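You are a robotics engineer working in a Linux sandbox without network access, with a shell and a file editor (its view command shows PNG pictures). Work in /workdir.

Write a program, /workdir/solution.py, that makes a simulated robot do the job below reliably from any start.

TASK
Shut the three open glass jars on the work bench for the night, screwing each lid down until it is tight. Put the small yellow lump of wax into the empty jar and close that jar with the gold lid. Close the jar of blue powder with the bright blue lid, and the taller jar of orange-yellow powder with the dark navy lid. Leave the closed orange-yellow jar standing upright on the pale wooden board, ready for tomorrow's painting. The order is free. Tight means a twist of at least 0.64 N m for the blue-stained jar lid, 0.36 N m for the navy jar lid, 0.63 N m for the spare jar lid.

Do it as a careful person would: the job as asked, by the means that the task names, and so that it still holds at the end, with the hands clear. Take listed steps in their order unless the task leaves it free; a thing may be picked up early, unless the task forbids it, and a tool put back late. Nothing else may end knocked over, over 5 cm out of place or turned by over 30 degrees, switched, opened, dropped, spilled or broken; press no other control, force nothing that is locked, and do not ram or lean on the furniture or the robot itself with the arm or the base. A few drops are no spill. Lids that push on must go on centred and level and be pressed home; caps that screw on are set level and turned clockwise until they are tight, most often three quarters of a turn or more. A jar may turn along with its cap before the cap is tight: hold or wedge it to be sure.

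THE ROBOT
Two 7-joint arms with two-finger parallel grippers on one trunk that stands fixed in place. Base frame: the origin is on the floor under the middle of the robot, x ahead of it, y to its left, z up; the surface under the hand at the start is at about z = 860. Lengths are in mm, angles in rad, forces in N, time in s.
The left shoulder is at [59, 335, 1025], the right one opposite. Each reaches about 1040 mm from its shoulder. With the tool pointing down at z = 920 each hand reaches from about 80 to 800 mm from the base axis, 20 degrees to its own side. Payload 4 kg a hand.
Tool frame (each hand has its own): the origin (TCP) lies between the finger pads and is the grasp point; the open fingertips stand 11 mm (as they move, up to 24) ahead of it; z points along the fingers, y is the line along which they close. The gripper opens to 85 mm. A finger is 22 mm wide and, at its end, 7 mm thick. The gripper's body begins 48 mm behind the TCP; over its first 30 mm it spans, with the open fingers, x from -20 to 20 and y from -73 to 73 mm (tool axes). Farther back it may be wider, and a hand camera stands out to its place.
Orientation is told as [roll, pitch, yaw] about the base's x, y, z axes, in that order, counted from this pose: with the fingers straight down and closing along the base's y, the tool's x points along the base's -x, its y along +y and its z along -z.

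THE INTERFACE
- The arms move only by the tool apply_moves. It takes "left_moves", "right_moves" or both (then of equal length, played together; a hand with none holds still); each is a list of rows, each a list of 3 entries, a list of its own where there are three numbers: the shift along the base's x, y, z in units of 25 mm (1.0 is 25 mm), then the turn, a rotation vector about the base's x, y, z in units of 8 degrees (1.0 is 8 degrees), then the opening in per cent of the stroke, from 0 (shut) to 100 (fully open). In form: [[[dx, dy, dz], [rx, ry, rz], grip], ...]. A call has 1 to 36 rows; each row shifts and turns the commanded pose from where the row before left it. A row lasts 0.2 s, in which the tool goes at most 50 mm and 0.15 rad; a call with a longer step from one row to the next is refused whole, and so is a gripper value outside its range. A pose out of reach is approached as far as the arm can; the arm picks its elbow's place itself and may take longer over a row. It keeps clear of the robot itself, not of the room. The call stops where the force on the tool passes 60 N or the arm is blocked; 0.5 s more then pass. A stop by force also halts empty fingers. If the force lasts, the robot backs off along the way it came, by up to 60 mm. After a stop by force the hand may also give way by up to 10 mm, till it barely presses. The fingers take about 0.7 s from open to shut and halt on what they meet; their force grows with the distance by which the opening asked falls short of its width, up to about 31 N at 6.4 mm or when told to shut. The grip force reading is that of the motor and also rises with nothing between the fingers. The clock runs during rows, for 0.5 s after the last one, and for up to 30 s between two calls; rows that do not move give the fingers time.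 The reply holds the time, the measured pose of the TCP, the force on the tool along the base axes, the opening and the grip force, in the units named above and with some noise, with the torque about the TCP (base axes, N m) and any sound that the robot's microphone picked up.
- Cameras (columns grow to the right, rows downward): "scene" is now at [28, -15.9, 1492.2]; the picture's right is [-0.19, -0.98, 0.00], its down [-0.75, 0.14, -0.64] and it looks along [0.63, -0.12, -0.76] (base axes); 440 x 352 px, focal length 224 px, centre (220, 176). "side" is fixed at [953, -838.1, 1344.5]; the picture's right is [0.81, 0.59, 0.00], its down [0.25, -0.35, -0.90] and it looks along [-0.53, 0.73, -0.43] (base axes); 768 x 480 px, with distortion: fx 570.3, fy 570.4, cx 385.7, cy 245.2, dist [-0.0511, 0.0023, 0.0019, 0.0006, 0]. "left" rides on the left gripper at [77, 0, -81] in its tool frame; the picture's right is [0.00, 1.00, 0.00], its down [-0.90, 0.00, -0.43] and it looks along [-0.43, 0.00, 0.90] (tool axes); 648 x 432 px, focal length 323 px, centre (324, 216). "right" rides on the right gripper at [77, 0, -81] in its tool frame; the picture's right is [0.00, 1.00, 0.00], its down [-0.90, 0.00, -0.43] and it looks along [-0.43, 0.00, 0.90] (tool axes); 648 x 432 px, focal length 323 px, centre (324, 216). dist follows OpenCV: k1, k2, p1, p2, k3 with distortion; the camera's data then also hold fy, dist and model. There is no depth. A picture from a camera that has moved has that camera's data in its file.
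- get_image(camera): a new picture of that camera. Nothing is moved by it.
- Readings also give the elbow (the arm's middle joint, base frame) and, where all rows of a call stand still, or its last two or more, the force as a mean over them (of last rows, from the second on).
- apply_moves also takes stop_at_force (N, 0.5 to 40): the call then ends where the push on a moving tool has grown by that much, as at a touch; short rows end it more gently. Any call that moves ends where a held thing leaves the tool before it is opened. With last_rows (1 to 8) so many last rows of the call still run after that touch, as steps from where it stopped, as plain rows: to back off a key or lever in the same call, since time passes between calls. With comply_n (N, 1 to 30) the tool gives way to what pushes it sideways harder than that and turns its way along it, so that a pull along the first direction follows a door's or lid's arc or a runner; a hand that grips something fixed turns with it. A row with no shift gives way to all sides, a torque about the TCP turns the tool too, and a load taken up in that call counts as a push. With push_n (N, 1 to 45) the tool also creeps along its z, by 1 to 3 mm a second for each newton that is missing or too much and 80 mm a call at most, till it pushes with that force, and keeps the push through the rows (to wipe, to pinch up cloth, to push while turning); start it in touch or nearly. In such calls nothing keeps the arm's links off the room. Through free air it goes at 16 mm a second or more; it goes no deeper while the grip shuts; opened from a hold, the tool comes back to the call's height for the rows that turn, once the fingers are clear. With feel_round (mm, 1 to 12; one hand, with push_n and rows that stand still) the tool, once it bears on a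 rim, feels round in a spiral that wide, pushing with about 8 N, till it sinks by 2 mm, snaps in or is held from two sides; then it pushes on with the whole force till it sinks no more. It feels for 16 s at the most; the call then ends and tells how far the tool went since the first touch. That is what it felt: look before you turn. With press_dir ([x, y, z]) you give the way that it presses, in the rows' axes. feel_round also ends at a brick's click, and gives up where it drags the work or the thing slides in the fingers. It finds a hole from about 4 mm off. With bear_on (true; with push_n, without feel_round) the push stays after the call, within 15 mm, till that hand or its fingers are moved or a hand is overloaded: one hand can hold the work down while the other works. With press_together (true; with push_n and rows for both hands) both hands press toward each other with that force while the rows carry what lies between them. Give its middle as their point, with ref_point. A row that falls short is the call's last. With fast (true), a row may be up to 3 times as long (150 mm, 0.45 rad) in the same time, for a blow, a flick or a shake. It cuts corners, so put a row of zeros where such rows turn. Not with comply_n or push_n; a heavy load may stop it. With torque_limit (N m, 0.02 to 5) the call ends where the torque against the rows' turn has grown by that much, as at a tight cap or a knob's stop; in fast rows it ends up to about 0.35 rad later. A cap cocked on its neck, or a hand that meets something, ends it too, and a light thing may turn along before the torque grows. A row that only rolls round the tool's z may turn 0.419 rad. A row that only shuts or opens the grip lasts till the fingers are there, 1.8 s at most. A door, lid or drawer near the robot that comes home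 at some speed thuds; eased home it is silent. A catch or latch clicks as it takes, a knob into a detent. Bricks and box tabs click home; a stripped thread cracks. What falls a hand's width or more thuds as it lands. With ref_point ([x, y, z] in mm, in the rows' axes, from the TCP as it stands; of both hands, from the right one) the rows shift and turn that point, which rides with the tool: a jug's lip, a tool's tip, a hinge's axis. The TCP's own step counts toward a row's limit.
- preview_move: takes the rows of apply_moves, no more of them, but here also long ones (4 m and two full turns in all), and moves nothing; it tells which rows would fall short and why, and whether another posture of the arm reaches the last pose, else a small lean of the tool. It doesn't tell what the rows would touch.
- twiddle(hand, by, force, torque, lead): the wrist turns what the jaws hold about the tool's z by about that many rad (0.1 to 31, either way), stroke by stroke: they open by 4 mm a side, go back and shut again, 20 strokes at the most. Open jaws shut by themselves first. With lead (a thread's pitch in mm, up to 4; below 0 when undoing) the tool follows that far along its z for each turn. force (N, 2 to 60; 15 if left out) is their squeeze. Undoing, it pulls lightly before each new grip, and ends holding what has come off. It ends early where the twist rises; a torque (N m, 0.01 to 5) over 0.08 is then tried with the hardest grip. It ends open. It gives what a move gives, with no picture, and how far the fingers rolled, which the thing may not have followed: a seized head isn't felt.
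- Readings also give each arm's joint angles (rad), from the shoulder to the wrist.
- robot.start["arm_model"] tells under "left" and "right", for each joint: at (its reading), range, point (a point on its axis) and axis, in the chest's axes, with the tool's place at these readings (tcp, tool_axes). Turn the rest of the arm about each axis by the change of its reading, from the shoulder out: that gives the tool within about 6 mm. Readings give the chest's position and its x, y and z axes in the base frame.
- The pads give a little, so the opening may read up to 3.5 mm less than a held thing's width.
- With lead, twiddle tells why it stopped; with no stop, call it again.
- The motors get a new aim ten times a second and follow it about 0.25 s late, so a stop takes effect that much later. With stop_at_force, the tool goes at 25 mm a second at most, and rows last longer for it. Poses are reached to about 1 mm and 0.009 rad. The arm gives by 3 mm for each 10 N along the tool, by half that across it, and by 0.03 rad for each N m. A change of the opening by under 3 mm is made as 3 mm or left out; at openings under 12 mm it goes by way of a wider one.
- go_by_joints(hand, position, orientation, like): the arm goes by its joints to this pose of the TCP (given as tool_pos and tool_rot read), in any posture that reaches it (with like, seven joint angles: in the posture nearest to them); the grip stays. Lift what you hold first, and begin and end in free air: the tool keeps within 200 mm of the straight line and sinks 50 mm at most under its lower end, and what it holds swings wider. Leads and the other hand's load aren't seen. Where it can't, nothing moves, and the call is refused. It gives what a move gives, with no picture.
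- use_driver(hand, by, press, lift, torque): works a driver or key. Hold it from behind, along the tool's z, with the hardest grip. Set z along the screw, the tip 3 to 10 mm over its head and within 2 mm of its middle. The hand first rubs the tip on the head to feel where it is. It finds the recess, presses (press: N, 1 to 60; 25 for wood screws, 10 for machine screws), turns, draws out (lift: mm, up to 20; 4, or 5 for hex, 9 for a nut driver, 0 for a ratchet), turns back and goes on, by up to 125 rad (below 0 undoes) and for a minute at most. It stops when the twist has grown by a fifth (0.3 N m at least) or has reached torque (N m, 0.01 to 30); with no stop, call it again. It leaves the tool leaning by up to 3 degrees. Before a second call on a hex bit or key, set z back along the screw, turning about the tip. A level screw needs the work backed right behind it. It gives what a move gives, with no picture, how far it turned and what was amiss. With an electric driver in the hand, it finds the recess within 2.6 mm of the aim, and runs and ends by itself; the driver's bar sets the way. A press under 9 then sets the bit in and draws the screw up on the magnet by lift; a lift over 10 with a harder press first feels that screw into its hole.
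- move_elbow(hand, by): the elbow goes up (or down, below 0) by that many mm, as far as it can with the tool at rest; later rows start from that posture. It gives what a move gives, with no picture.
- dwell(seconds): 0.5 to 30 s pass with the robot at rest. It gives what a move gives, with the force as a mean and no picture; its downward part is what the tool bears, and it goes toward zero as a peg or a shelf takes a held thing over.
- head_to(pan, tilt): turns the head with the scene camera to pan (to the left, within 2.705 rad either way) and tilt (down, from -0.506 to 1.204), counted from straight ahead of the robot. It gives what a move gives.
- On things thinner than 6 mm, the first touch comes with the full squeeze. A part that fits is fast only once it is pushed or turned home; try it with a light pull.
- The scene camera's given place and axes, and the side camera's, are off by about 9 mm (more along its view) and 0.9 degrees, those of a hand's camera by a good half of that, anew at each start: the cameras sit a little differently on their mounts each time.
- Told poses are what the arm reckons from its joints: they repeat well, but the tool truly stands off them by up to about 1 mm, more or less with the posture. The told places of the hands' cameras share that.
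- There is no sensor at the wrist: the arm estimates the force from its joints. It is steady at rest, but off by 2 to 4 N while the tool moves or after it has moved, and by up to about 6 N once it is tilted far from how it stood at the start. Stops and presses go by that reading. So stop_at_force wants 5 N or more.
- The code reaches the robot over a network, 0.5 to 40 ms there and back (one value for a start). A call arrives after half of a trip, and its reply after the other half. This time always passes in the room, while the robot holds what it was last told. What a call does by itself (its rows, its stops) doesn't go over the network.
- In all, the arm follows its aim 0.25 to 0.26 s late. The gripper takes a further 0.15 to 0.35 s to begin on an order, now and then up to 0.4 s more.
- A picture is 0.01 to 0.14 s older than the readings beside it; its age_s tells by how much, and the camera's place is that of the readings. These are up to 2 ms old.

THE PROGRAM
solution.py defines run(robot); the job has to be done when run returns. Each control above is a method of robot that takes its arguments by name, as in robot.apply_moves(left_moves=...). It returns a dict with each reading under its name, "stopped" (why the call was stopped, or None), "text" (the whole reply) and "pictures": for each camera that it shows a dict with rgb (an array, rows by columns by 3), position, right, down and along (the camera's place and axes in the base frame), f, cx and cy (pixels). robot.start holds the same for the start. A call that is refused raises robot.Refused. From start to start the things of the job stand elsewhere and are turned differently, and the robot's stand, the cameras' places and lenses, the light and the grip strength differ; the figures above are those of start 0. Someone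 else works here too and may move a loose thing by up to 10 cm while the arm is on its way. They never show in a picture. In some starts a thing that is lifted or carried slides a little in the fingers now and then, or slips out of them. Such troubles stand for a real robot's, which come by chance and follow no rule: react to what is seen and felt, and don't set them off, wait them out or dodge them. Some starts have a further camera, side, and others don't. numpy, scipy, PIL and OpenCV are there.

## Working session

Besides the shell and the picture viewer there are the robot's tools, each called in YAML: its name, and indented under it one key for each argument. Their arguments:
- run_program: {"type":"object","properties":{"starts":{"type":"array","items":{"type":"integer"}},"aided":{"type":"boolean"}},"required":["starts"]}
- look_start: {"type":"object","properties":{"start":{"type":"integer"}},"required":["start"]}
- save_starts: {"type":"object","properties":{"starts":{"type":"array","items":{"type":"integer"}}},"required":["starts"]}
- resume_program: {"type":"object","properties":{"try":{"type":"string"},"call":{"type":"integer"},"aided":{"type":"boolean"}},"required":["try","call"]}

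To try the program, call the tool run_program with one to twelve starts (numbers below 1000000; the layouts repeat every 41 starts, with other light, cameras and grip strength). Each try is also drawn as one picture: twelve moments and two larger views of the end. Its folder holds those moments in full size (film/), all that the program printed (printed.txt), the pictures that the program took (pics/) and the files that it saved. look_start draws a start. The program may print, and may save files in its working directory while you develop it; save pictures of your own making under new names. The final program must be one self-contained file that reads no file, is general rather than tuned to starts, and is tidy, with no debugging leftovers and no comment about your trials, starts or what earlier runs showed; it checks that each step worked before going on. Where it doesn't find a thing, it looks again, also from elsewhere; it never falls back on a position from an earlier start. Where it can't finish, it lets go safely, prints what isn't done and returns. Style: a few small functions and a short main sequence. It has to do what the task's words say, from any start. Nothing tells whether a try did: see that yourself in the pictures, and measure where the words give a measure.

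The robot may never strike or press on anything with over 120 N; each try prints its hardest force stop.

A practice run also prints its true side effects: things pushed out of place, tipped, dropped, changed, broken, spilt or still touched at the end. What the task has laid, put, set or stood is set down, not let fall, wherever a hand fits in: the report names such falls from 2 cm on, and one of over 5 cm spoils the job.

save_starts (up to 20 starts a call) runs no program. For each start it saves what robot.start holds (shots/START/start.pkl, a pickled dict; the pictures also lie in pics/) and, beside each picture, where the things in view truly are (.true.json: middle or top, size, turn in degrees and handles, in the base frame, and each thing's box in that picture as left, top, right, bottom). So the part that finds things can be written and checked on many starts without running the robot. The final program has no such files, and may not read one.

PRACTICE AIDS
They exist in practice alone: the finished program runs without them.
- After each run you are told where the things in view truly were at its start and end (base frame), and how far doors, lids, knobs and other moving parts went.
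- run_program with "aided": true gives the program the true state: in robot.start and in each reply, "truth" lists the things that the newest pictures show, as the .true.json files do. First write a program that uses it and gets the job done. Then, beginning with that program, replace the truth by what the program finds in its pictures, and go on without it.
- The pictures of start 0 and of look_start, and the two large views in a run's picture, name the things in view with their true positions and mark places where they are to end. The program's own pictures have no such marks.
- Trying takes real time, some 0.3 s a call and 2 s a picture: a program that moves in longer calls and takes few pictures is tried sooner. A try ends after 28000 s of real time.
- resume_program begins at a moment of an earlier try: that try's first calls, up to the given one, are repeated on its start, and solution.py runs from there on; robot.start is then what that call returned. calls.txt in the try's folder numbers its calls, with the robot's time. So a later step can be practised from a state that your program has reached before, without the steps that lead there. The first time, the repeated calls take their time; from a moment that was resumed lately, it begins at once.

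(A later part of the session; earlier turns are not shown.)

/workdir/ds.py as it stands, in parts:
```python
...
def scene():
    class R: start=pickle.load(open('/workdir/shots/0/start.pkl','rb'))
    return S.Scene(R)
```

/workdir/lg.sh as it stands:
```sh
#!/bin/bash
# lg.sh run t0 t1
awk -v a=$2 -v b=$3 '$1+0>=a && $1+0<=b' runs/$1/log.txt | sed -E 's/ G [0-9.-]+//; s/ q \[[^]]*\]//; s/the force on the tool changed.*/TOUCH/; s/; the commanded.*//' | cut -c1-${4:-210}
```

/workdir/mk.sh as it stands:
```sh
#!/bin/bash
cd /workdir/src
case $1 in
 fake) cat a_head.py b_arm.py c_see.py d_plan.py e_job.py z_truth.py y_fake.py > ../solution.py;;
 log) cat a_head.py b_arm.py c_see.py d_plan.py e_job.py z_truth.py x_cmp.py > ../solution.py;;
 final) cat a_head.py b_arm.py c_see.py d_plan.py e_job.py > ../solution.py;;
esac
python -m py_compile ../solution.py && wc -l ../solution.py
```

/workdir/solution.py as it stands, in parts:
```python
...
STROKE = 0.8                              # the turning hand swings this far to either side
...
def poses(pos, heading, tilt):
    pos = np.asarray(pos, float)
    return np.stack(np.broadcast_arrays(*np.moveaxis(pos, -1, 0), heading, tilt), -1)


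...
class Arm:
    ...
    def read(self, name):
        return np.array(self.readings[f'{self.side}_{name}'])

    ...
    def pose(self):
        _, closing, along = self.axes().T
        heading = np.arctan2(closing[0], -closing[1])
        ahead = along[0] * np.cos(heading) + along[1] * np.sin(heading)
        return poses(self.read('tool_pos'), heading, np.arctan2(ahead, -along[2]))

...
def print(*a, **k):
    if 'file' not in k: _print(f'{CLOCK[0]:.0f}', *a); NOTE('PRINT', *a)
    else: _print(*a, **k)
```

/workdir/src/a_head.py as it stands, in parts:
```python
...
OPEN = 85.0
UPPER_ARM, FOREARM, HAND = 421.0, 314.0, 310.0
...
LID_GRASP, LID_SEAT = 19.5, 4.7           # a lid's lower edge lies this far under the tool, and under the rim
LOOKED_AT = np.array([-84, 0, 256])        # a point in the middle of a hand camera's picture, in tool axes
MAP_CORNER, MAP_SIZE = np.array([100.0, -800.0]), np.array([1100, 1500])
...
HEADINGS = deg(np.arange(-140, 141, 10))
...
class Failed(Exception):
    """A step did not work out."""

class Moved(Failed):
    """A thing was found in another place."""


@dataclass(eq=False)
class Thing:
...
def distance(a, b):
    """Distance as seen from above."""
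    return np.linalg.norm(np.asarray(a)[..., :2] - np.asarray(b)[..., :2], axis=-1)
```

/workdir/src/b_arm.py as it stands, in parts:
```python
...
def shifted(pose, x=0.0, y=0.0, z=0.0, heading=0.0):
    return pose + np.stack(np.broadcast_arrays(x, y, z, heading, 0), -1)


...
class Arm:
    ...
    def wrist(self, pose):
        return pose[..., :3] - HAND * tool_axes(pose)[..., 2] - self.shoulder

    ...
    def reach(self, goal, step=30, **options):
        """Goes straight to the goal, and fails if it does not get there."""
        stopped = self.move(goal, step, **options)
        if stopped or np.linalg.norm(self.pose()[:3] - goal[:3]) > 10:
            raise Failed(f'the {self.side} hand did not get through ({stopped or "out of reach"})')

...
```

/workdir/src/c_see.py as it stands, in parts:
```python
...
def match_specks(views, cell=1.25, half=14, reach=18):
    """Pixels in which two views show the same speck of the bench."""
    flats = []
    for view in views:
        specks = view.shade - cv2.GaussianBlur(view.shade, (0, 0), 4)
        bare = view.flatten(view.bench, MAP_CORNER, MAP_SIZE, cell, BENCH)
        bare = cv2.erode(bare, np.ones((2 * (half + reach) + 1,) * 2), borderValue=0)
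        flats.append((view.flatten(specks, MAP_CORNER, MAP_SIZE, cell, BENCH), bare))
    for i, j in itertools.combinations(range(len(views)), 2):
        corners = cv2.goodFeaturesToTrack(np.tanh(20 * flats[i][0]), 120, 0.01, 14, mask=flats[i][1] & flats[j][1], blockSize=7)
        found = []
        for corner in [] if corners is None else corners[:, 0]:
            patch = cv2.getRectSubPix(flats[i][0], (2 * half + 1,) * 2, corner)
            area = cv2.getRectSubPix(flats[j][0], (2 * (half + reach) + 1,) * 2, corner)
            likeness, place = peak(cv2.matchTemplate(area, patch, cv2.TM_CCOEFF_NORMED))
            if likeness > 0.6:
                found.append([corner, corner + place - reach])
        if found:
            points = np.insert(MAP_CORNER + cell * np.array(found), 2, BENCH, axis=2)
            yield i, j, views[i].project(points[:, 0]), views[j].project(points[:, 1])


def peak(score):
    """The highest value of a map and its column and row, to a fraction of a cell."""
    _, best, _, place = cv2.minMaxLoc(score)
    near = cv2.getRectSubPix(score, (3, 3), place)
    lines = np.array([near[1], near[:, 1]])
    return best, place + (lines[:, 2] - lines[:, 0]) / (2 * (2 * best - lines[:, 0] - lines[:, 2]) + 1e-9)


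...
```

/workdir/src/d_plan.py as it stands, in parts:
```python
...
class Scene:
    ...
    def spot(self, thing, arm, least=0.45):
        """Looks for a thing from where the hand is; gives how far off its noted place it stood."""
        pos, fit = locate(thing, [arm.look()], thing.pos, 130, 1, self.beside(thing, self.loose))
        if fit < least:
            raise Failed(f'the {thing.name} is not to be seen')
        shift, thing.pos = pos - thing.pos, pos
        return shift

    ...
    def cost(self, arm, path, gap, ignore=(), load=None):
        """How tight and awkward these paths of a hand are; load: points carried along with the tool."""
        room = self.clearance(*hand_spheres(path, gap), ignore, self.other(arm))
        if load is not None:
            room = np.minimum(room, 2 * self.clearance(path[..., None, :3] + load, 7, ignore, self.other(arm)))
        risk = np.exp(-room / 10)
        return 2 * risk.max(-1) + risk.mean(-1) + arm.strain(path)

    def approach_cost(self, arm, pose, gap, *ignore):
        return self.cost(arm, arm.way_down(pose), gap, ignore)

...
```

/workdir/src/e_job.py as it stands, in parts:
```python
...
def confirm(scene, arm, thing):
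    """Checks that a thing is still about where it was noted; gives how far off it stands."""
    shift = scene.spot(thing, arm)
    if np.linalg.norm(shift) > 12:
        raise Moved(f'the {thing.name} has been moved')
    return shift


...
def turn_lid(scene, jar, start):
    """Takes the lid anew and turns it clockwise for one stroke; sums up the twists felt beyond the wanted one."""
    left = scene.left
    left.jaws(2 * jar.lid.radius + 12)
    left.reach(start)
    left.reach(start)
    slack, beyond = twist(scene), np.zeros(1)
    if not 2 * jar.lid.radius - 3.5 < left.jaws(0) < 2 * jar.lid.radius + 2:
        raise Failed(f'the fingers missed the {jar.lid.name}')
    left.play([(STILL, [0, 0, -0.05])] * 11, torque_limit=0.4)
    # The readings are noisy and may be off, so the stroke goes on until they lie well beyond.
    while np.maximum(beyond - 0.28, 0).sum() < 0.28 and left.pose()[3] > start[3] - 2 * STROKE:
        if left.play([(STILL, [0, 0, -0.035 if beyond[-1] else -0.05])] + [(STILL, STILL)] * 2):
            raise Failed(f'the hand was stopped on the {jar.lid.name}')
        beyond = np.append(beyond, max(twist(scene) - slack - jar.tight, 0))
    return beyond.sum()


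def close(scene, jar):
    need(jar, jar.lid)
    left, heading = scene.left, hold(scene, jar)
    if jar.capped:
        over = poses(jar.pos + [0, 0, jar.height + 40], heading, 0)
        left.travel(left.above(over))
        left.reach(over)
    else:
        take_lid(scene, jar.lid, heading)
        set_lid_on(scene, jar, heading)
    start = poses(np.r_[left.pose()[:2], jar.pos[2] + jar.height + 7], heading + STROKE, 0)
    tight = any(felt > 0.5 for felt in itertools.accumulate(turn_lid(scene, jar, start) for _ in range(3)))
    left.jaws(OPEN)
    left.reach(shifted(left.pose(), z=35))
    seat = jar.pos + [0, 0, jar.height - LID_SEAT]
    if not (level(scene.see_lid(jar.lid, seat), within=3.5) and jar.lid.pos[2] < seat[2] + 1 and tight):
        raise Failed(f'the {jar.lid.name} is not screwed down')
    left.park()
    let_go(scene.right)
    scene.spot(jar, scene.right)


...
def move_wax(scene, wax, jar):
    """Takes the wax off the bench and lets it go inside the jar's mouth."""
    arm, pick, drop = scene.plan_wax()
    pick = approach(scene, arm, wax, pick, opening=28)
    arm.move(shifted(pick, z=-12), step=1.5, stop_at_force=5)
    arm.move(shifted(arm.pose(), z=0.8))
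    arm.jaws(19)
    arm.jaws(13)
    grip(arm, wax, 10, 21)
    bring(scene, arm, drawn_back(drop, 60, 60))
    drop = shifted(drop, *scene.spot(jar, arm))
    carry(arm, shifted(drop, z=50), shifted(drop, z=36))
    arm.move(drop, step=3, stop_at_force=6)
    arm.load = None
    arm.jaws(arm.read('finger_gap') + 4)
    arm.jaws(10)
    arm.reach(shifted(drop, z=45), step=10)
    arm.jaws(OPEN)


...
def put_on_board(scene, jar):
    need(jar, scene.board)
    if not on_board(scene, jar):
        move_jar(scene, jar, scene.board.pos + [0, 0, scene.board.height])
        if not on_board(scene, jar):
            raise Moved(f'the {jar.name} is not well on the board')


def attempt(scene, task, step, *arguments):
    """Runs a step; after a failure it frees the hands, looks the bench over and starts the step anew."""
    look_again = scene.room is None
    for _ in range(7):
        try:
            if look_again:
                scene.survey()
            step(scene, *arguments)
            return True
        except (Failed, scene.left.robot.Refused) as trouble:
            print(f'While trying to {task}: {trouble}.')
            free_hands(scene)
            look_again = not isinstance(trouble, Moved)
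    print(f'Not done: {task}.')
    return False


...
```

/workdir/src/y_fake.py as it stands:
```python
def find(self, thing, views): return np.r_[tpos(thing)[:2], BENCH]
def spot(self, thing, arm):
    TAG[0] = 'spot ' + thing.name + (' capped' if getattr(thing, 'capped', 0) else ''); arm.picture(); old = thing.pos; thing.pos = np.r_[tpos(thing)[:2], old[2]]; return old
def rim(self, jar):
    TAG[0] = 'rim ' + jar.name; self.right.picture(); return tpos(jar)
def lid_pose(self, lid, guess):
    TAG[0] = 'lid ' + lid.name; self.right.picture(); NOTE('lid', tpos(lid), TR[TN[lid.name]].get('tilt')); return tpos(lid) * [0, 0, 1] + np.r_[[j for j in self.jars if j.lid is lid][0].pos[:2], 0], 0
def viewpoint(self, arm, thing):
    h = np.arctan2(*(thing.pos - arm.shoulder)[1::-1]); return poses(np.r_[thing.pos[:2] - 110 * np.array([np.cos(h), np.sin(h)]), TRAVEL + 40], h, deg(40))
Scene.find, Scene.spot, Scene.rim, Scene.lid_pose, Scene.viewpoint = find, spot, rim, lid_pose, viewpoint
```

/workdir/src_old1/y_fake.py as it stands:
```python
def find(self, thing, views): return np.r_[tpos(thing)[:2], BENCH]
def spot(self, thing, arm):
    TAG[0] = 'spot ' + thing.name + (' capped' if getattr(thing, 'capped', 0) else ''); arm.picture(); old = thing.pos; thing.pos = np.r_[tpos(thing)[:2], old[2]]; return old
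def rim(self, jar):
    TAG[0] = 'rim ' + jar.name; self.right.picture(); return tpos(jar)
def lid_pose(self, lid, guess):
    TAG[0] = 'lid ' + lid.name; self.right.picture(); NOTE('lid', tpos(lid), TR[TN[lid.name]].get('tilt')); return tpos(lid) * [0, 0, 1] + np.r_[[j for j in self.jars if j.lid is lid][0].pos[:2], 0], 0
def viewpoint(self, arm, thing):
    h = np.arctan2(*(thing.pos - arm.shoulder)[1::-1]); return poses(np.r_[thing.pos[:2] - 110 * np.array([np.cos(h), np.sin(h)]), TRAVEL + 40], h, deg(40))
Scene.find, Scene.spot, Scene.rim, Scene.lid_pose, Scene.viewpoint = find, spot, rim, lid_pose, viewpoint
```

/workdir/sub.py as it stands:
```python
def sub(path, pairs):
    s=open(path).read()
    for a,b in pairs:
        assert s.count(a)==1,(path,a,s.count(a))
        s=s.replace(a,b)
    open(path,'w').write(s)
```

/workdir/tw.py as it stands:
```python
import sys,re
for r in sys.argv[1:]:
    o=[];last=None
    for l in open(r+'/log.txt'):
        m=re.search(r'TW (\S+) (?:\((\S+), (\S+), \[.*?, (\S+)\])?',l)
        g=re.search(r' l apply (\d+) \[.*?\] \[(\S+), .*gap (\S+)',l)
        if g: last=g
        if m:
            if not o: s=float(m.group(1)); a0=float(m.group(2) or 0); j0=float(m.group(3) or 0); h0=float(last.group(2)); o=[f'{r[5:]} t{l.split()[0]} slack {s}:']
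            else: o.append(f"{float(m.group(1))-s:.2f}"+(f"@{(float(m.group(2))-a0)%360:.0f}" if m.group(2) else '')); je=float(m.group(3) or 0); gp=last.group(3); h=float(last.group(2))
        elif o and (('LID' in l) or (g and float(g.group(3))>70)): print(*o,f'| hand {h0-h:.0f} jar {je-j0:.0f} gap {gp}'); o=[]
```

```bash
cd /workdir; python tw.py runs/024_* | cut -c1-200; ./lg.sh 024_start25 270 300 170; ./lg.sh 024_start29 205 240 170
```

```text
024_start24 t188.0 slack -0.26: 0.30@32 0.37@35 0.48@36 0.44@39 0.44@40 0.47@42 0.52@43 0.76@45 0.90@45 | hand 48 jar -3 gap 63.2
024_start24 t348.1 slack -0.08: 0.47@33 0.51@35 0.63@37 0.64@40 0.64@42 0.68@44 0.81@45 0.74@45 0.78@45 1.04@45 0.74@45 0.94@45 1.12@45 | hand 59 jar -3 gap 60.5
024_start24 t464.6 slack -0.05: 0.62@30 0.63@33 0.67@35 0.77@37 0.70@39 0.68@41 0.66@43 0.69@44 0.73@45 0.84@44 0.69@44 0.69@44 0.78@44 0.69@45 0.89@44 0.92@44 1.13@45 1.21@45 | hand 67 jar -12 gap 60
024_start25 t189.0 slack -0.1: 0.39@33 0.28@35 0.49@38 0.46@40 0.28@42 0.48@45 0.86@45 0.88@45 | hand 49 jar -1 gap 63.7
024_start25 t506.9 slack 0.02: 0.36@30 0.40@33 0.48@36 0.57@39 0.62@42 0.54@44 1.19@44 | hand 48 jar -4 gap 61.6
024_start25 t621.6 slack 0.08: 0.25@27 0.28@30 0.42@33 0.46@35 0.39@37 0.32@40 0.60@43 0.83@45 1.28@45 | hand 47 jar -3 gap 60.8
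024_start26 t193.2 slack 0.12: 0.12@34 0.12@36 0.16@37 0.22@40 0.13@42 0.56@45 0.82@45 1.03@45 | hand 51 jar -1 gap 62.1
024_start26 t363.8 slack 0.12: 0.45@31 0.52@34 0.62@36 0.66@39 0.70@41 0.66@43 0.51@45 0.84@44 0.80@45 0.42@45 0.61@45 1.01@45 1.16@45 | hand 62 jar -12 gap 60.4
024_start26 t479.8 slack 0.2: 0.44@30 0.50@32 0.58@35 0.65@38 0.68@40 0.68@42 0.65@44 0.82@44 0.75@44 0.54@44 0.16@44 0.38@45 0.71@44 0.90@45 1.18@44 1.11@44 | hand 66 jar -4 gap 61.2
024_start27 t184.1 slack 0.04: 0.34@34 0.33@37 0.40@40 0.40@42 0.44@44 0.64@44 0.78@45 0.67@44 0.60@44 0.82@45 | hand 53 jar -8 gap 63.2
024_start27 t360.5 slack -0.06: 0.46@27 0.50@29 0.60@32 0.68@35 0.68@37 0.74@38 0.76@41 0.82@43 0.73@45 0.86@44 1.22@45 | hand 50 jar -2 gap 60.3
024_start27 t481.0 slack -0.13: 0.39@22 0.34@24 0.49@27 0.50@30 0.63@33 0.65@35 0.77@37 0.87@39 0.75@41 0.79@43 0.97@45 1.23@45 | hand 48 jar -2 gap 61.5
024_start28 t190.0 slack -0.08: 0.23@33 0.34@36 0.25@39 0.26@42 0.86@43 1.22@43 | hand 46 jar -3 gap 62.7
024_start28 t373.3 slack -0.2: 0.33@27 0.46@29 0.54@32 0.62@35 0.65@38 0.64@39 0.71@41 0.71@43 0.74@45 0.98@45 0.81@45 0.64@45 0.46@45 1.12@45 1.39@45 | hand 59 jar -14 gap 61.7
024_start28 t514.0 slack 0.01: 0.33@28 0.47@31 0.39@34 0.59@36 0.49@38 0.55@41 0.61@44 0.23@45 0.69@44 0.98@45 1.15@45 | hand 55 jar -3 gap 60.4
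024_start29 t166.0 slack -0.42: 0.34@34 0.37@37 0.48@39 0.45@41 0.48@42 0.54@44 0.58@44 0.64@45 0.64@45 0.58@45 0.44@45 0.10@44 0.60@44 0.86@44 0.90@45 | hand 63 jar -3 gap 62.3
024_start29 t476.8 slack -0.36: 0.58@32 0.59@34 0.48@34 0.37@35 0.18@35 0.39@34 0.53@37 0.68@39 0.72@41 0.70@43 0.69@44 0.60@45 0.94@45 0.98@45 0.68@45 0.86@45 0.72@46 0.68@46 0.64@45 0.62@45 0.48@45 
024_start29 t574.6 slack -0.39: 0.49@29 0.51@31 0.66@34 0.69@36 0.69@37 0.67@37 0.61@37 0.49@38 0.49@37 0.81@39 0.79@41 0.65@43 0.61@44 0.24@45 0.83@45 1.07@45 0.98@45 0.99@44 0.81@45 0.72@45 0.69@45 
024_start42 t191.7 slack -0.14: 0.33@32 0.38@35 0.26@37 0.22@40 0.09@43 0.98@44 | hand 46 jar -2 gap 63.4
024_start42 t354.8 slack -0.21: 0.41@29 0.45@31 0.53@34 0.43@37 0.67@38 0.73@40 0.69@42 0.69@44 0.93@44 0.97@44 0.47@44 0.79@45 0.77@44 0.32@44 0.42@44 0.95@44 1.20@44 | hand 70 jar -18 gap 60.8
024_start42 t481.4 slack -0.1: 0.44@29 0.54@32 0.62@34 0.70@37 0.72@39 0.72@41 0.70@43 0.38@44 0.94@44 0.78@43 0.32@43 0.92@43 1.31@44 | hand 58 jar -14 gap 61.1
024_start87 t345.7 slack -0.08: 0.28@31 0.12@34 0.28@37 0.35@40 0.30@42 0.44@44 0.54@44 0.58@44 0.12@44 0.78@44 0.86@44 | hand 57 jar -2 gap 62.4
024_start87 t513.2 slack 0.06: 0.36@31 0.47@33 0.51@36 0.52@39 0.58@42 0.57@44 1.06@44 1.19@45 | hand 49 jar -3 gap 60.8
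024_start87 t632.0 slack -0.04: 0.36@25 0.41@27 0.51@30 0.40@33 0.61@36 0.67@39 0.73@40 0.68@42 0.59@45 0.90@45 0.72@44 0.79@45 1.00@45 1.18@45 | hand 56 jar -11 gap 61.6
 270.3 l apply 8 [518.2, 110.6, 943.0] [0.0, 15.0] gap 66.8 F [-3.0, -0.9, -2.8] 
 270.3    ~ spare jar [682.0, 140.0, 929.0] -> [520.0, 110.0, 927.0] 92.0 0
 271.0 l apply 1 [518.7, 110.1, 938.7] [-0.0, 15.0] gap 66.8 F [-1.3, 1.5, -2.0] 
 271.0    ~ spare jar [520.0, 110.0, 927.0] -> [521.0, 110.0, 923.0] 92.0 0
 273.4 l apply 21 [518.7, 109.7, 918.7] [-0.0, 15.0] gap 66.8 F [-1.8, -1.2, 2.1] stopped in row 9 (left hand): TOUCH
 273.4    ~ spare jar [521.0, 110.0, 923.0] -> [520.0, 109.0, 903.0] 92.0 0
 274.9 l apply 3 [518.7, 109.7, 918.8] [-0.0, 15.0] gap 85.3 F [-1.6, -1.2, 1.8] 
 276.0 l apply 3 [510.9, 110.3, 988.5] [-0.0, 15.0] gap 85.3 F [-2.0, 1.3, -0.7] 
 277.3 l apply 3 [502.0, 109.6, 1070.9] [-0.0, 15.0] gap 85.3 F [0.1, -0.3, 1.2] 
 277.3   LOC spot empty jar | empty jar [520.7, 109.4, 860.0] fit 1.0 err [0.7, 0.4, 0.0]
 280.5 l go_by 0 [516.6, -72.9, 1070.4] [0.0, 0.0] gap 85.3 F [-2.4, 0.7, 1.2] 
 280.5   LOC spot wax | wax [518.6, -72.1, 860.0] fit 0.84 err [1.6, -0.1, 0.0]
 281.9 l apply 4 [518.5, -72.4, 958.5] [0.0, -0.0] gap 85.3 F [-1.8, 0.5, 0.6] 
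 281.9   LOC spot wax | wax [518.7, -71.7, 860.0] fit 0.91 err [1.7, 0.3, 0.0]
 284.2 l apply 3 [518.3, -72.5, 958.5] [0.0, -0.0] gap 28.1 F [-1.8, 0.5, 0.4] 
 287.5 l apply 14 [518.7, -71.0, 888.1] [-0.0, 0.0] gap 28.1 F [-1.0, 1.2, 0.6] 
 289.7 l apply 8 [518.8, -71.3, 883.5] [-0.0, 0.0] gap 28.1 F [-1.0, 1.4, -0.1] stopped in row 8 (left hand): TOUCH
 290.4 l apply 1 [518.7, -71.3, 884.7] [-0.0, 0.0] gap 28.1 F [-1.3, 1.3, -1.1] 
 291.9 l apply 3 [518.7, -71.2, 884.8] [-0.0, 0.0] gap 18.7 F [-1.0, 2.4, -0.2] 
 293.5 l apply 3 [518.4, -71.2, 885.6] [-0.0, 0.0] gap 17.2 F [-2.3, 2.4, 3.2] 
 294.6 l apply 3 [518.4, -71.3, 885.6] [-0.0, 0.0] gap 17.2 F [-1.9, 2.2, 3.0] 
 295.8 l apply 2 [518.2, -71.0, 907.6] [0.0, 0.0] gap 0.0 F [-1.5, 1.3, -1.3] stopped in row 2 (left hand): the held thing left the tool
 296.9 l apply 3 [518.2, -71.0, 907.7] [0.0, 0.0] gap 0.0 F [-1.6, 1.3, -1.2] 
 296.9 PRINT While trying to put the wax into the empty jar: the wax slipped out of the fingers.
 298.2 l apply 3 [518.2, -71.0, 907.7] [0.0, 0.0] gap 6.0 F [-1.6, 1.3, -1.2] 
 299.4 l apply 3 [517.7, -70.5, 977.4] [0.0, 0.0] gap 6.0 F [-2.0, -0.6, -1.1] 
 208.2 r go_by 0 [374.0, -391.3, 1127.2] [0.0, 25.0] gap 85.1 F [1.3, 0.5, 1.0] 
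 208.2   LOC spot board | board [405.6, -392.1, 860.0] fit 0.77 err [3.6, 2.9, 0.0]
 211.8 r go_by 0 [617.1, 18.1, 1069.4] [40.0, 15.0] gap 85.1 F [1.1, -1.2, 1.5] 
 211.8   LOC spot orange-yellow jar capped | orange-yellow jar [627.5, 28.1, 860.0] fit 0.96 err [0.5, 0.1, 0.0]
 213.0 r apply 2 [620.3, 21.9, 1019.5] [40.0, 15.0] gap 85.1 F [0.1, 0.2, 0.5] 
 213.0   LOC spot orange-yellow jar capped | orange-yellow jar [628.0, 27.0, 860.0] fit 0.97 err [1.0, -1.0, 0.0]
 216.6 r apply 15 [625.8, 26.5, 948.3] [40.0, 15.0] gap 85.1 F [1.6, 0.5, 2.6] 
 218.6 r apply 3 [626.1, 26.7, 949.1] [40.0, 15.0] gap 66.9 F [0.8, -0.1, 0.5] 
 219.8 r apply 2 [626.0, 26.4, 974.3] [40.0, 15.0] gap 66.9 F [0.2, -1.1, -2.7] 
 219.8    ~ ochre pigment jar [627.0, 28.0, 918.0] -> [628.0, 27.0, 943.0] -107.0 0
 219.8    ~ navy jar lid [627.0, 28.0, 973.0] -> [627.0, 28.0, 999.0] 177.0 0
 222.3 r apply 6 [504.6, 9.9, 992.1] [40.0, 15.0] gap 60.8 F [2.3, -1.0, 2.0] 
 222.3    ~ ochre pigment jar [628.0, 27.0, 943.0] -> [521.0, 24.0, 918.0] -114.0 1
 222.3    ~ navy jar lid [627.0, 28.0, 999.0] -> [520.0, 24.0, 974.0] 171.0 1
 223.4 r apply 3 [504.6, 10.0, 992.1] [40.0, 15.0] gap 60.8 F [2.2, -0.8, 2.1] 
 223.4 PRINT While trying to stand the orange-yellow jar on the board: the orange-yellow jar slid down in the fingers.
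 224.7 r apply 2 [503.9, 10.8, 1016.4] [40.0, 15.0] gap 60.8 F [0.5, 0.4, -3.6] 
 224.7    ~ ochre pigment jar [521.0, 24.0, 918.0] -> [521.0, 24.0, 943.0] -114.0 1
 224.7    ~ navy jar lid [520.0, 24.0, 974.0] -> [520.0, 24.0, 998.0] 171.0 1
 225.4 r apply 1 [523.5, 12.2, 1017.0] [40.0, 15.0] gap 60.8 F [0.1, 0.0, -3.6] 
 225.4    ~ ochre pigment jar [521.0, 24.0, 943.0] -> [540.0, 25.0, 943.0] -114.0 1
 225.4    ~ navy jar lid [520.0, 24.0, 998.0] -> [539.0, 26.0, 999.0] 171.0 1
 227.1 r apply 5 [625.6, 26.3, 1016.5] [40.0, 15.0] gap 60.8 F [0.5, -0.2, -4.5] 
 227.1    ~ ochre pigment jar [540.0, 25.0, 943.0] -> [643.0, 40.0, 943.0] -114.0 1
 227.1    ~ navy jar lid [539.0, 26.0, 999.0] -> [641.0, 40.0, 998.0] 170.0 1
 227.8 r apply 1 [625.6, 26.8, 1005.0] [40.0, 15.0] gap 45.2 F [0.9, -1.0, 3.8] stopped in row 1 (right hand): the held thing left the tool
 227.8    ~ ochre pigment jar [643.0, 40.0, 943.0] -> [653.0, 26.0, 919.0] -117.0 2
 227.8    ~ navy jar lid [641.0, 40.0, 998.0] -> [654.0, 24.0, 974.0] 168.0 2
 228.9 r apply 3 [625.6, 27.1, 1005.2] [40.0, 15.0] gap 0.0 F [1.0, -0.4, 3.6] 
 228.9    ~ navy jar lid [654.0, 24.0, 974.0] -> [652.0, 27.0, 973.0] 168.0 0
 230.4 r apply 3 [625.6, 27.0, 1005.2] [40.0, 15.0] gap 6.1 F [1.0, -0.4, 3.5] 
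 231.6 r apply 3 [620.4, 22.8, 1069.9] [40.0, 15.0] gap 6.1 F [0.9, 0.5, 0.9] 
 233.4 r apply 3 [620.4, 22.9, 1070.0] [40.0, 15.0] gap 85.1 F [0.8, 0.6, 1.6] 
 236.7 r go_by 0 [369.8, -400.0, 1200.1] [10.0, 28.0] gap 85.1 F [2.7, -0.7, 1.3] 
 238.9 l go_by 0 [369.9, 400.3, 1200.5] [7.0, 28.0] gap 85.1 F [-1.0, -0.6, 0.4] 
```

```bash
cd /workdir; ./mk.sh final; awk 'length>120{print FILENAME":"FNR": "length": "$0}' src/[a-e]_*.py; python - <<'E'
import ast,re,collections
s=open('solution.py').read(); t=ast.parse(s)
names=[n.name for n in ast.walk(t) if isinstance(n,(ast.FunctionDef,ast.ClassDef))]+[x.id for n in t.body if isinstance(n,ast.Assign) for tg in n.targets for x in ast.walk(tg) if isinstance(x,ast.Name)]
print([n for n in names if len(re.findall(r'\b'+n+r'\b',s))<2])
print(sorted(((n.end_lineno-n.lineno+1,n.name) for n in ast.walk(t) if isinstance(n,ast.FunctionDef)),reverse=True)[:10])
E
```

```text
987 ../solution.py
src/b_arm.py:101: 122:         lift = np.arccos(wrist[..., 2] / reach) - np.arctan2(FOREARM * np.sin(elbow), UPPER_ARM + FOREARM * np.cos(elbow))
src/c_see.py:52: 131:     _, labels, stats, _ = cv2.connectedComponentsWithStats(cv2.morphologyEx(pale, cv2.MORPH_OPEN, np.ones((5, 5))), connectivity=4)
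src/c_see.py:67: 128:         corners = cv2.goodFeaturesToTrack(np.tanh(20 * flats[i][0]), 120, 0.01, 14, mask=flats[i][1] & flats[j][1], blockSize=7)
src/d_plan.py:87: 126:                 room = np.minimum(room, np.where((beside > 0) & (over > 0), np.hypot(beside, over), np.maximum(beside, over)))
src/d_plan.py:126: 127:         costs = [(self.approach_cost(arm, picks, 30, self.wax) + 4 * tilt)[:, None] + 0.2 * np.abs(heading[:, None] - HEADINGS)
src/d_plan.py:157: 135:         lid_covered = 0 if jar.capped or jar.lid.pos is None else np.exp(-((distance(middles, jar.lid.pos) - radii).min(-1) - 70) / 15)
src/d_plan.py:169: 123:         moving = 0.8 + distance(spots, jar.pos) / 600 + 3 * np.exp(-room / 12) + np.where(on_bench & (room > 5), 0, np.inf)
src/d_plan.py:172: 130:             farthest = [np.maximum(distance(spots, arm.shoulder), distance(self.wax.pos, arm.shoulder) - 70) for arm in self.arms]
[]
[(23, 'survey'), (22, 'set_lid_on'), (21, 'lid_outline'), (20, 'match_specks'), (20, 'close'), (19, 'plan_route'), (18, 'move_wax'), (16, 'turn_lid'), (15, 'likeness'), (15, 'attempt')]
```

```bash
cd /workdir; python - <<'E'
from sub import sub
sub('src/a_head.py',[('''class Moved(Failed):
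    """A thing was found in another place."""


''',''),("LOOKED_AT = np.array([-84, 0, 256])        #","LOOKED_AT = np.array([-84, 0, 256])       #")])
sub('src/b_arm.py',[("""        lift = np.arccos(wrist[..., 2] / reach) - np.arctan2(FOREARM * np.sin(elbow), UPPER_ARM + FOREARM * np.cos(elbow))
""","""        raised = np.arctan2(FOREARM * np.sin(elbow), UPPER_ARM + FOREARM * np.cos(elbow))
        lift = np.arccos(wrist[..., 2] / reach) - raised
""")])
sub('src/c_see.py',[("""    _, labels, stats, _ = cv2.connectedComponentsWithStats(cv2.morphologyEx(pale, cv2.MORPH_OPEN, np.ones((5, 5))), connectivity=4)
""","""    pale = cv2.morphologyEx(pale, cv2.MORPH_OPEN, np.ones((5, 5)))
    _, labels, stats, _ = cv2.connectedComponentsWithStats(pale, connectivity=4)
"""),("""        corners = cv2.goodFeaturesToTrack(np.tanh(20 * flats[i][0]), 120, 0.01, 14, mask=flats[i][1] & flats[j][1], blockSize=7)
""","""        shared = flats[i][1] & flats[j][1]
        corners = cv2.goodFeaturesToTrack(np.tanh(20 * flats[i][0]), 120, 0.01, 14, mask=shared, blockSize=7)
"""),("""            likeness, place = peak(cv2.matchTemplate(area, patch, cv2.TM_CCOEFF_NORMED))
            if likeness > 0.6:""","""            fit, place = peak(cv2.matchTemplate(area, patch, cv2.TM_CCOEFF_NORMED))
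            if fit > 0.6:""")])
sub('src/d_plan.py',[("""                room = np.minimum(room, np.where((beside > 0) & (over > 0), np.hypot(beside, over), np.maximum(beside, over)))
""","""                apart = np.where((beside > 0) & (over > 0), np.hypot(beside, over), np.maximum(beside, over))
                room = np.minimum(room, apart)
"""),("""        costs = [(self.approach_cost(arm, picks, 30, self.wax) + 4 * tilt)[:, None] + 0.2 * np.abs(heading[:, None] - HEADINGS)
                 + self.approach_cost(arm, drops, 20, self.empty) for arm in self.arms]
""","""        effort = 4 * tilt[:, None] + 0.2 * np.abs(heading[:, None] - HEADINGS)
        costs = [self.approach_cost(arm, picks, 30, self.wax)[:, None] + self.approach_cost(arm, drops, 20, self.empty)
                 + effort for arm in self.arms]
"""),("""        lid_covered = 0 if jar.capped or jar.lid.pos is None else np.exp(-((distance(middles, jar.lid.pos) - radii).min(-1) - 70) / 15)
        near_trunk = np.exp(-(middles[..., 0].min(-1) - 170) / 30)
        return (self.approach_cost(self.right, hold, OPEN, jar) + lid_covered + near_trunk
                + self.cost(self.left, turning, OPEN, [jar, jar.lid]))
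""","""        near_trunk, near_lid = np.exp((170 - middles[..., 0].min(-1)) / 30), 0
        if not jar.capped and jar.lid.pos is not None:
            near_lid = np.exp((70 - (distance(middles, jar.lid.pos) - radii).min(-1)) / 15)
        return (self.approach_cost(self.right, hold, OPEN, jar) + near_trunk + near_lid
                + self.cost(self.left, turning, OPEN, [jar, jar.lid]))
"""),("""        moving = 0.8 + distance(spots, jar.pos) / 600 + 3 * np.exp(-room / 12) + np.where(on_bench & (room > 5), 0, np.inf)
        costs[1:] += moving[1:]
""","""        moving = 0.8 + distance(spots, jar.pos) / 600 + 3 * np.exp(-room / 12)
        costs[1:] += np.where(on_bench & (room > 5), moving, np.inf)[1:]
"""),("""            farthest = [np.maximum(distance(spots, arm.shoulder), distance(self.wax.pos, arm.shoulder) - 70) for arm in self.arms]
""","""            # One arm has to reach both the wax and the jar's mouth.
            farthest = [np.maximum(distance(spots, arm.shoulder), distance(self.wax.pos, arm.shoulder) - 70)
                        for arm in self.arms]
""")])
sub('src/e_job.py',[("raise Moved(f'the {thing.name} has been moved')","raise Failed(f'the {thing.name} has been moved')"),
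("raise Moved(f'the {jar.name} is not well on the board')","raise Failed(f'the {jar.name} is not well on the board')"),
("drop = shifted(drop, *scene.spot(jar, arm))","drop = shifted(drop, *confirm(scene, arm, jar))"),
("""    look_again = scene.room is None
    for _ in range(7):
        try:
            if look_again:
""","""    for failures in range(7):
        try:
            if failures or scene.room is None:
"""),("""            look_again = not isinstance(trouble, Moved)
""","")])
E
./mk.sh final; awk 'length>120{print FILENAME":"FNR": "length": "$0}' src/[a-e]_*.py; grep -n Moved solution.py; python pl.py runs/024_start87 runs/022_start11; cat runs/020_start48/printed.txt; grep -n -B6 -A3 "left the tool" runs/020_start48/log.txt | sed -E 's/ G [0-9.-]+//; s/ q \[[^]]*\]//' | cut -c1-170 | head -40
```

```text
989 ../solution.py
runs/024_start87
   orang [1.7, 0.37, 0.22, 0.03, 1.17, 0.45, 0.52]  lid lift 25  
   empty [0.39, 0.18, 0.07, 0.44, 0.39, 0.32, 0.75]  lid lift 25 
   blue  [1.58, 0.53, 0.3, 0.12, 0.56]  lid lift 25 
runs/022_start11
   orang [1.11, 0.1, 0.2, 0.89, 1.63, 0.44, 0.37]  lid lift 115 
   empty [0.16, 0.07, 0.05, 0.44, 0.14, 0.06, 0.24]  lid lift 25 
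   blue  [1.22, 0.45, 0.25, 0.18, 0.29]  lid lift 25 
130 While trying to close the orange-yellow jar: the left hand did not get through (stopped in row 1 (left hand): the held thing left the tool; the commanded pose is now the measured one).
330 While trying to close the orange-yellow jar: the navy lid does not go on.
588 While trying to stand the orange-yellow jar on the board: the right hand did not get through (stopped in row 3 (right hand): the held thing left the tool; the commanded pose is now the measured one).
30- 123.6 l apply 15 [720.0, 76.2, 945.4] [-20.0, 30.0] gap 85.0 F [-1.3, 0.4, 3.0] 
31- 125.8 l apply 3 [720.1, 75.6, 945.8] [-20.0, 30.0] gap 66.7 F [-0.6, 0.1, 2.6] 
32- 127.0 l apply 2 [720.3, 76.3, 969.9] [-20.0, 30.0] gap 66.7 F [-0.7, 2.0, -0.5] 
33- 127.0    ~ ochre pigment jar [724.0, 74.0, 918.0] -> [724.0, 75.0, 942.0] -113.0 0
34- 128.6 l apply 5 [667.9, 158.1, 975.4] [-20.0, 30.0] gap 63.2 F [-1.2, 4.6, 7.2] 
35- 128.6    ~ ochre pigment jar [724.0, 75.0, 942.0] -> [674.0, 157.0, 918.0] -117.0 0
36: 129.8 l apply 1 [667.0, 158.8, 978.5] [-20.0, 31.0] gap 57.3 F [-0.1, -0.6, 3.3] stopped in row 1 (left hand): the held thing left the tool; the commanded pose is now
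37: 129.8 PRINT While trying to close the orange-yellow jar: the left hand did not get through (stopped in row 1 (left hand): the held thing left the tool; the commanded 
38- 130.9 l apply 2 [666.9, 158.4, 1003.8] [-20.0, 31.0] gap 57.3 F [-0.7, 1.0, 0.7] 
39- 130.9    ~ ochre pigment jar [674.0, 156.0, 918.0] -> [674.0, 156.0, 943.0] -116.0 0
40- 131.8 l apply 1 [675.0, 146.3, 1002.7] [-20.0, 31.0] gap 57.3 F [0.1, 2.6, -0.2] 
--
293- 580.2 r go_by 0 [643.6, 188.4, 1070.0] [40.0, 30.0] gap 84.6 F [-0.3, -1.8, -0.6] 
294- 580.2   LOC spot orange-yellow jar capped | orange-yellow jar [666.4, 209.0, 860.0] fit 0.91 err [0.4, -1.0, 0.0]
295- 581.3 r apply 2 [652.6, 196.8, 1015.6] [40.0, 30.0] gap 84.6 F [1.2, 0.0, -0.5] 
296- 581.3   LOC spot orange-yellow jar capped | orange-yellow jar [666.4, 209.0, 860.0] fit 0.93 err [0.4, -1.0, 0.0]
297- 585.1 r apply 15 [664.5, 207.5, 944.8] [40.0, 30.0] gap 84.6 F [0.1, 0.1, 1.2] 
298- 586.9 r apply 3 [664.3, 207.7, 945.0] [40.0, 30.0] gap 65.5 F [-0.9, 0.4, -0.3] 
299: 588.4 r apply 3 [664.6, 208.1, 1005.4] [40.0, 30.0] gap 55.4 F [-0.2, -0.6, -1.8] stopped in row 3 (right hand): the held thing left the tool; the commanded pose is 
300- 588.4    ~ ochre pigment jar [666.0, 210.0, 918.0] -> [668.0, 207.0, 918.0] -115.0 0
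301- 588.4    ~ navy jar lid [666.0, 210.0, 973.0] -> [668.0, 207.0, 973.0] -180.0 0
302: 588.4 PRINT While trying to stand the orange-yellow jar on the board: the right hand did not get through (stopped in row 3 (right hand): the held thing left the tool
303- 589.7 r apply 23 [665.0, 207.0, 1003.6] [40.0, 30.0] gap 0.0 F [0.4, 0.4, 0.3] stopped in row 4 (right hand): the force on the tool changed by as much as was asked; 
304- 591.3 r apply 3 [664.9, 208.1, 1003.9] [40.0, 30.0] gap 4.3 F [1.8, -0.1, 0.0] 
305- 592.4 r apply 3 [649.3, 195.3, 1068.2] [40.0, 30.0] gap 4.7 F [-0.3, 0.2, -1.4] 
```

```bash
cd /workdir; python - <<'E'
from sub import sub
sub('src/e_job.py',[
('''    """Takes the lid anew and turns it clockwise for one stroke; sums up the twists felt beyond the wanted one."""''',
 '''    """Takes the lid anew and turns it clockwise for one stroke; gives the twists felt beyond the wanted one."""'''),
("""    return beyond.sum()

""","""    return beyond


def tighten(scene, jar, heading):
    \"\"\"Turns the lid until its twist has stayed beyond the wanted one; gives the highest twist felt.\"\"\"
    start = poses(np.r_[scene.left.pose()[:2], jar.pos[2] + jar.height + 7], heading + STROKE, 0)
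    beyond = []
    for _ in range(3):
        beyond.extend(turn_lid(scene, jar, start))
        if sum(beyond) > 0.5:
            return jar.tight + max(beyond)
    raise Failed(f'the {jar.lid.name} does not get tight')

"""),
("""    start = poses(np.r_[left.pose()[:2], jar.pos[2] + jar.height + 7], heading + STROKE, 0)
    tight = any(felt > 0.5 for felt in itertools.accumulate(turn_lid(scene, jar, start) for _ in range(3)))
""","""    felt = tighten(scene, jar, heading)
"""),
("""seat[2] + 1 and tight):
        raise Failed(f'the {jar.lid.name} is not screwed down')
""","""seat[2] + 1):
        raise Failed(f'the {jar.lid.name} is not screwed down')
    print(f'The {jar.lid.name} is tight: {felt:.2f} N m felt, {jar.tight} N m wanted.')
""")])
E
./mk.sh final; sed -n '/^def let_go/,/^def move_jar/p;/^def turn_lid/,/^# ---/p' solution.py
```

```text
1000 ../solution.py
def let_go(arm):
    arm.load = None
    if arm.opening != OPEN:
        arm.jaws(min(OPEN, 2 * arm.read('finger_gap') + 5))
    arm.rise()
    if arm.opening != OPEN:
        arm.jaws(OPEN)


def set_down(scene, arm):
    """Lowers the hand's load until the bench or the board bears it, and lets go."""
    thing, board = arm.load, scene.board
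    on_bench = shifted(arm.pose(), z=BENCH - thing.pos[2])
    arm.move(shifted(on_bench, z=-40), step=3, stop_at_force=6)
    raised = arm.pose()[2] > on_bench[2] + board.height / 2
    on_board = raised and board.pos is not None and distance(thing.pos, board.pos) < 65
    thing.pos = np.r_[thing.pos[:2], BENCH + on_board * board.height]
    let_go(arm)


def free_hands(scene):
    """Puts back whatever the hands hold and takes them out of the way."""
    for arm in scene.arms:
        with suppress(Failed, arm.robot.Refused):
            check_load(arm)
            if arm.load is not None and distance(arm.pose(), arm.taken_at) > 10:
                bring(scene, arm, arm.taken_at)
        with suppress(Failed, arm.robot.Refused):
            if arm.load is not None:
                set_down(scene, arm)
            let_go(arm)
            arm.park()


def move_jar(scene, jar, goal):
def turn_lid(scene, jar, start):
    """Takes the lid anew and turns it clockwise for one stroke; gives the twists felt beyond the wanted one."""
    left = scene.left
    left.jaws(2 * jar.lid.radius + 12)
    left.reach(start)
    left.reach(start)
    slack, beyond = twist(scene), np.zeros(1)
    if not 2 * jar.lid.radius - 3.5 < left.jaws(0) < 2 * jar.lid.radius + 2:
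        raise Failed(f'the fingers missed the {jar.lid.name}')
    left.play([(STILL, [0, 0, -0.05])] * 11, torque_limit=0.4)
    # The readings are noisy and may be off, so the stroke goes on until they lie well beyond.
    while np.maximum(beyond - 0.28, 0).sum() < 0.28 and left.pose()[3] > start[3] - 2 * STROKE:
        if left.play([(STILL, [0, 0, -0.035 if beyond[-1] else -0.05])] + [(STILL, STILL)] * 2):
            raise Failed(f'the hand was stopped on the {jar.lid.name}')
        beyond = np.append(beyond, max(twist(scene) - slack - jar.tight, 0))
    return beyond


def tighten(scene, jar, heading):
    """Turns the lid until its twist has stayed beyond the wanted one; gives the highest twist felt."""
    start = poses(np.r_[scene.left.pose()[:2], jar.pos[2] + jar.height + 7], heading + STROKE, 0)
    beyond = []
    for _ in range(3):
        beyond.extend(turn_lid(scene, jar, start))
        if sum(beyond) > 0.5:
            return jar.tight + max(beyond)
    raise Failed(f'the {jar.lid.name} does not get tight')


def close(scene, jar):
    need(jar, jar.lid)
    left, heading = scene.left, hold(scene, jar)
    if jar.capped:
        over = poses(jar.pos + [0, 0, jar.height + 40], heading, 0)
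        left.travel(left.above(over))
        left.reach(over)
    else:
        take_lid(scene, jar.lid, heading)
        set_lid_on(scene, jar, heading)
    felt = tighten(scene, jar, heading)
    left.jaws(OPEN)
    left.reach(shifted(left.pose(), z=35))
    seat = jar.pos + [0, 0, jar.height - LID_SEAT]
    if not (level(scene.see_lid(jar.lid, seat), within=3.5) and jar.lid.pos[2] < seat[2] + 1):
        raise Failed(f'the {jar.lid.name} is not screwed down')
    print(f'The {jar.lid.name} is tight: {felt:.2f} N m felt, {jar.tight} N m wanted.')
    left.park()
    let_go(scene.right)
    scene.spot(jar, scene.right)


# ---------------------------------------------------------------- the job
```

```bash
cd /workdir; python - <<'E'
from sub import sub
sub('src/e_job.py',[("""    left.reach(start)
    left.reach(start)
""","""    left.reach(start)
    left.reach(start)                     # takes out what a long swing leaves over
""")])
E
./mk.sh final
```

```text
1000 ../solution.py
```

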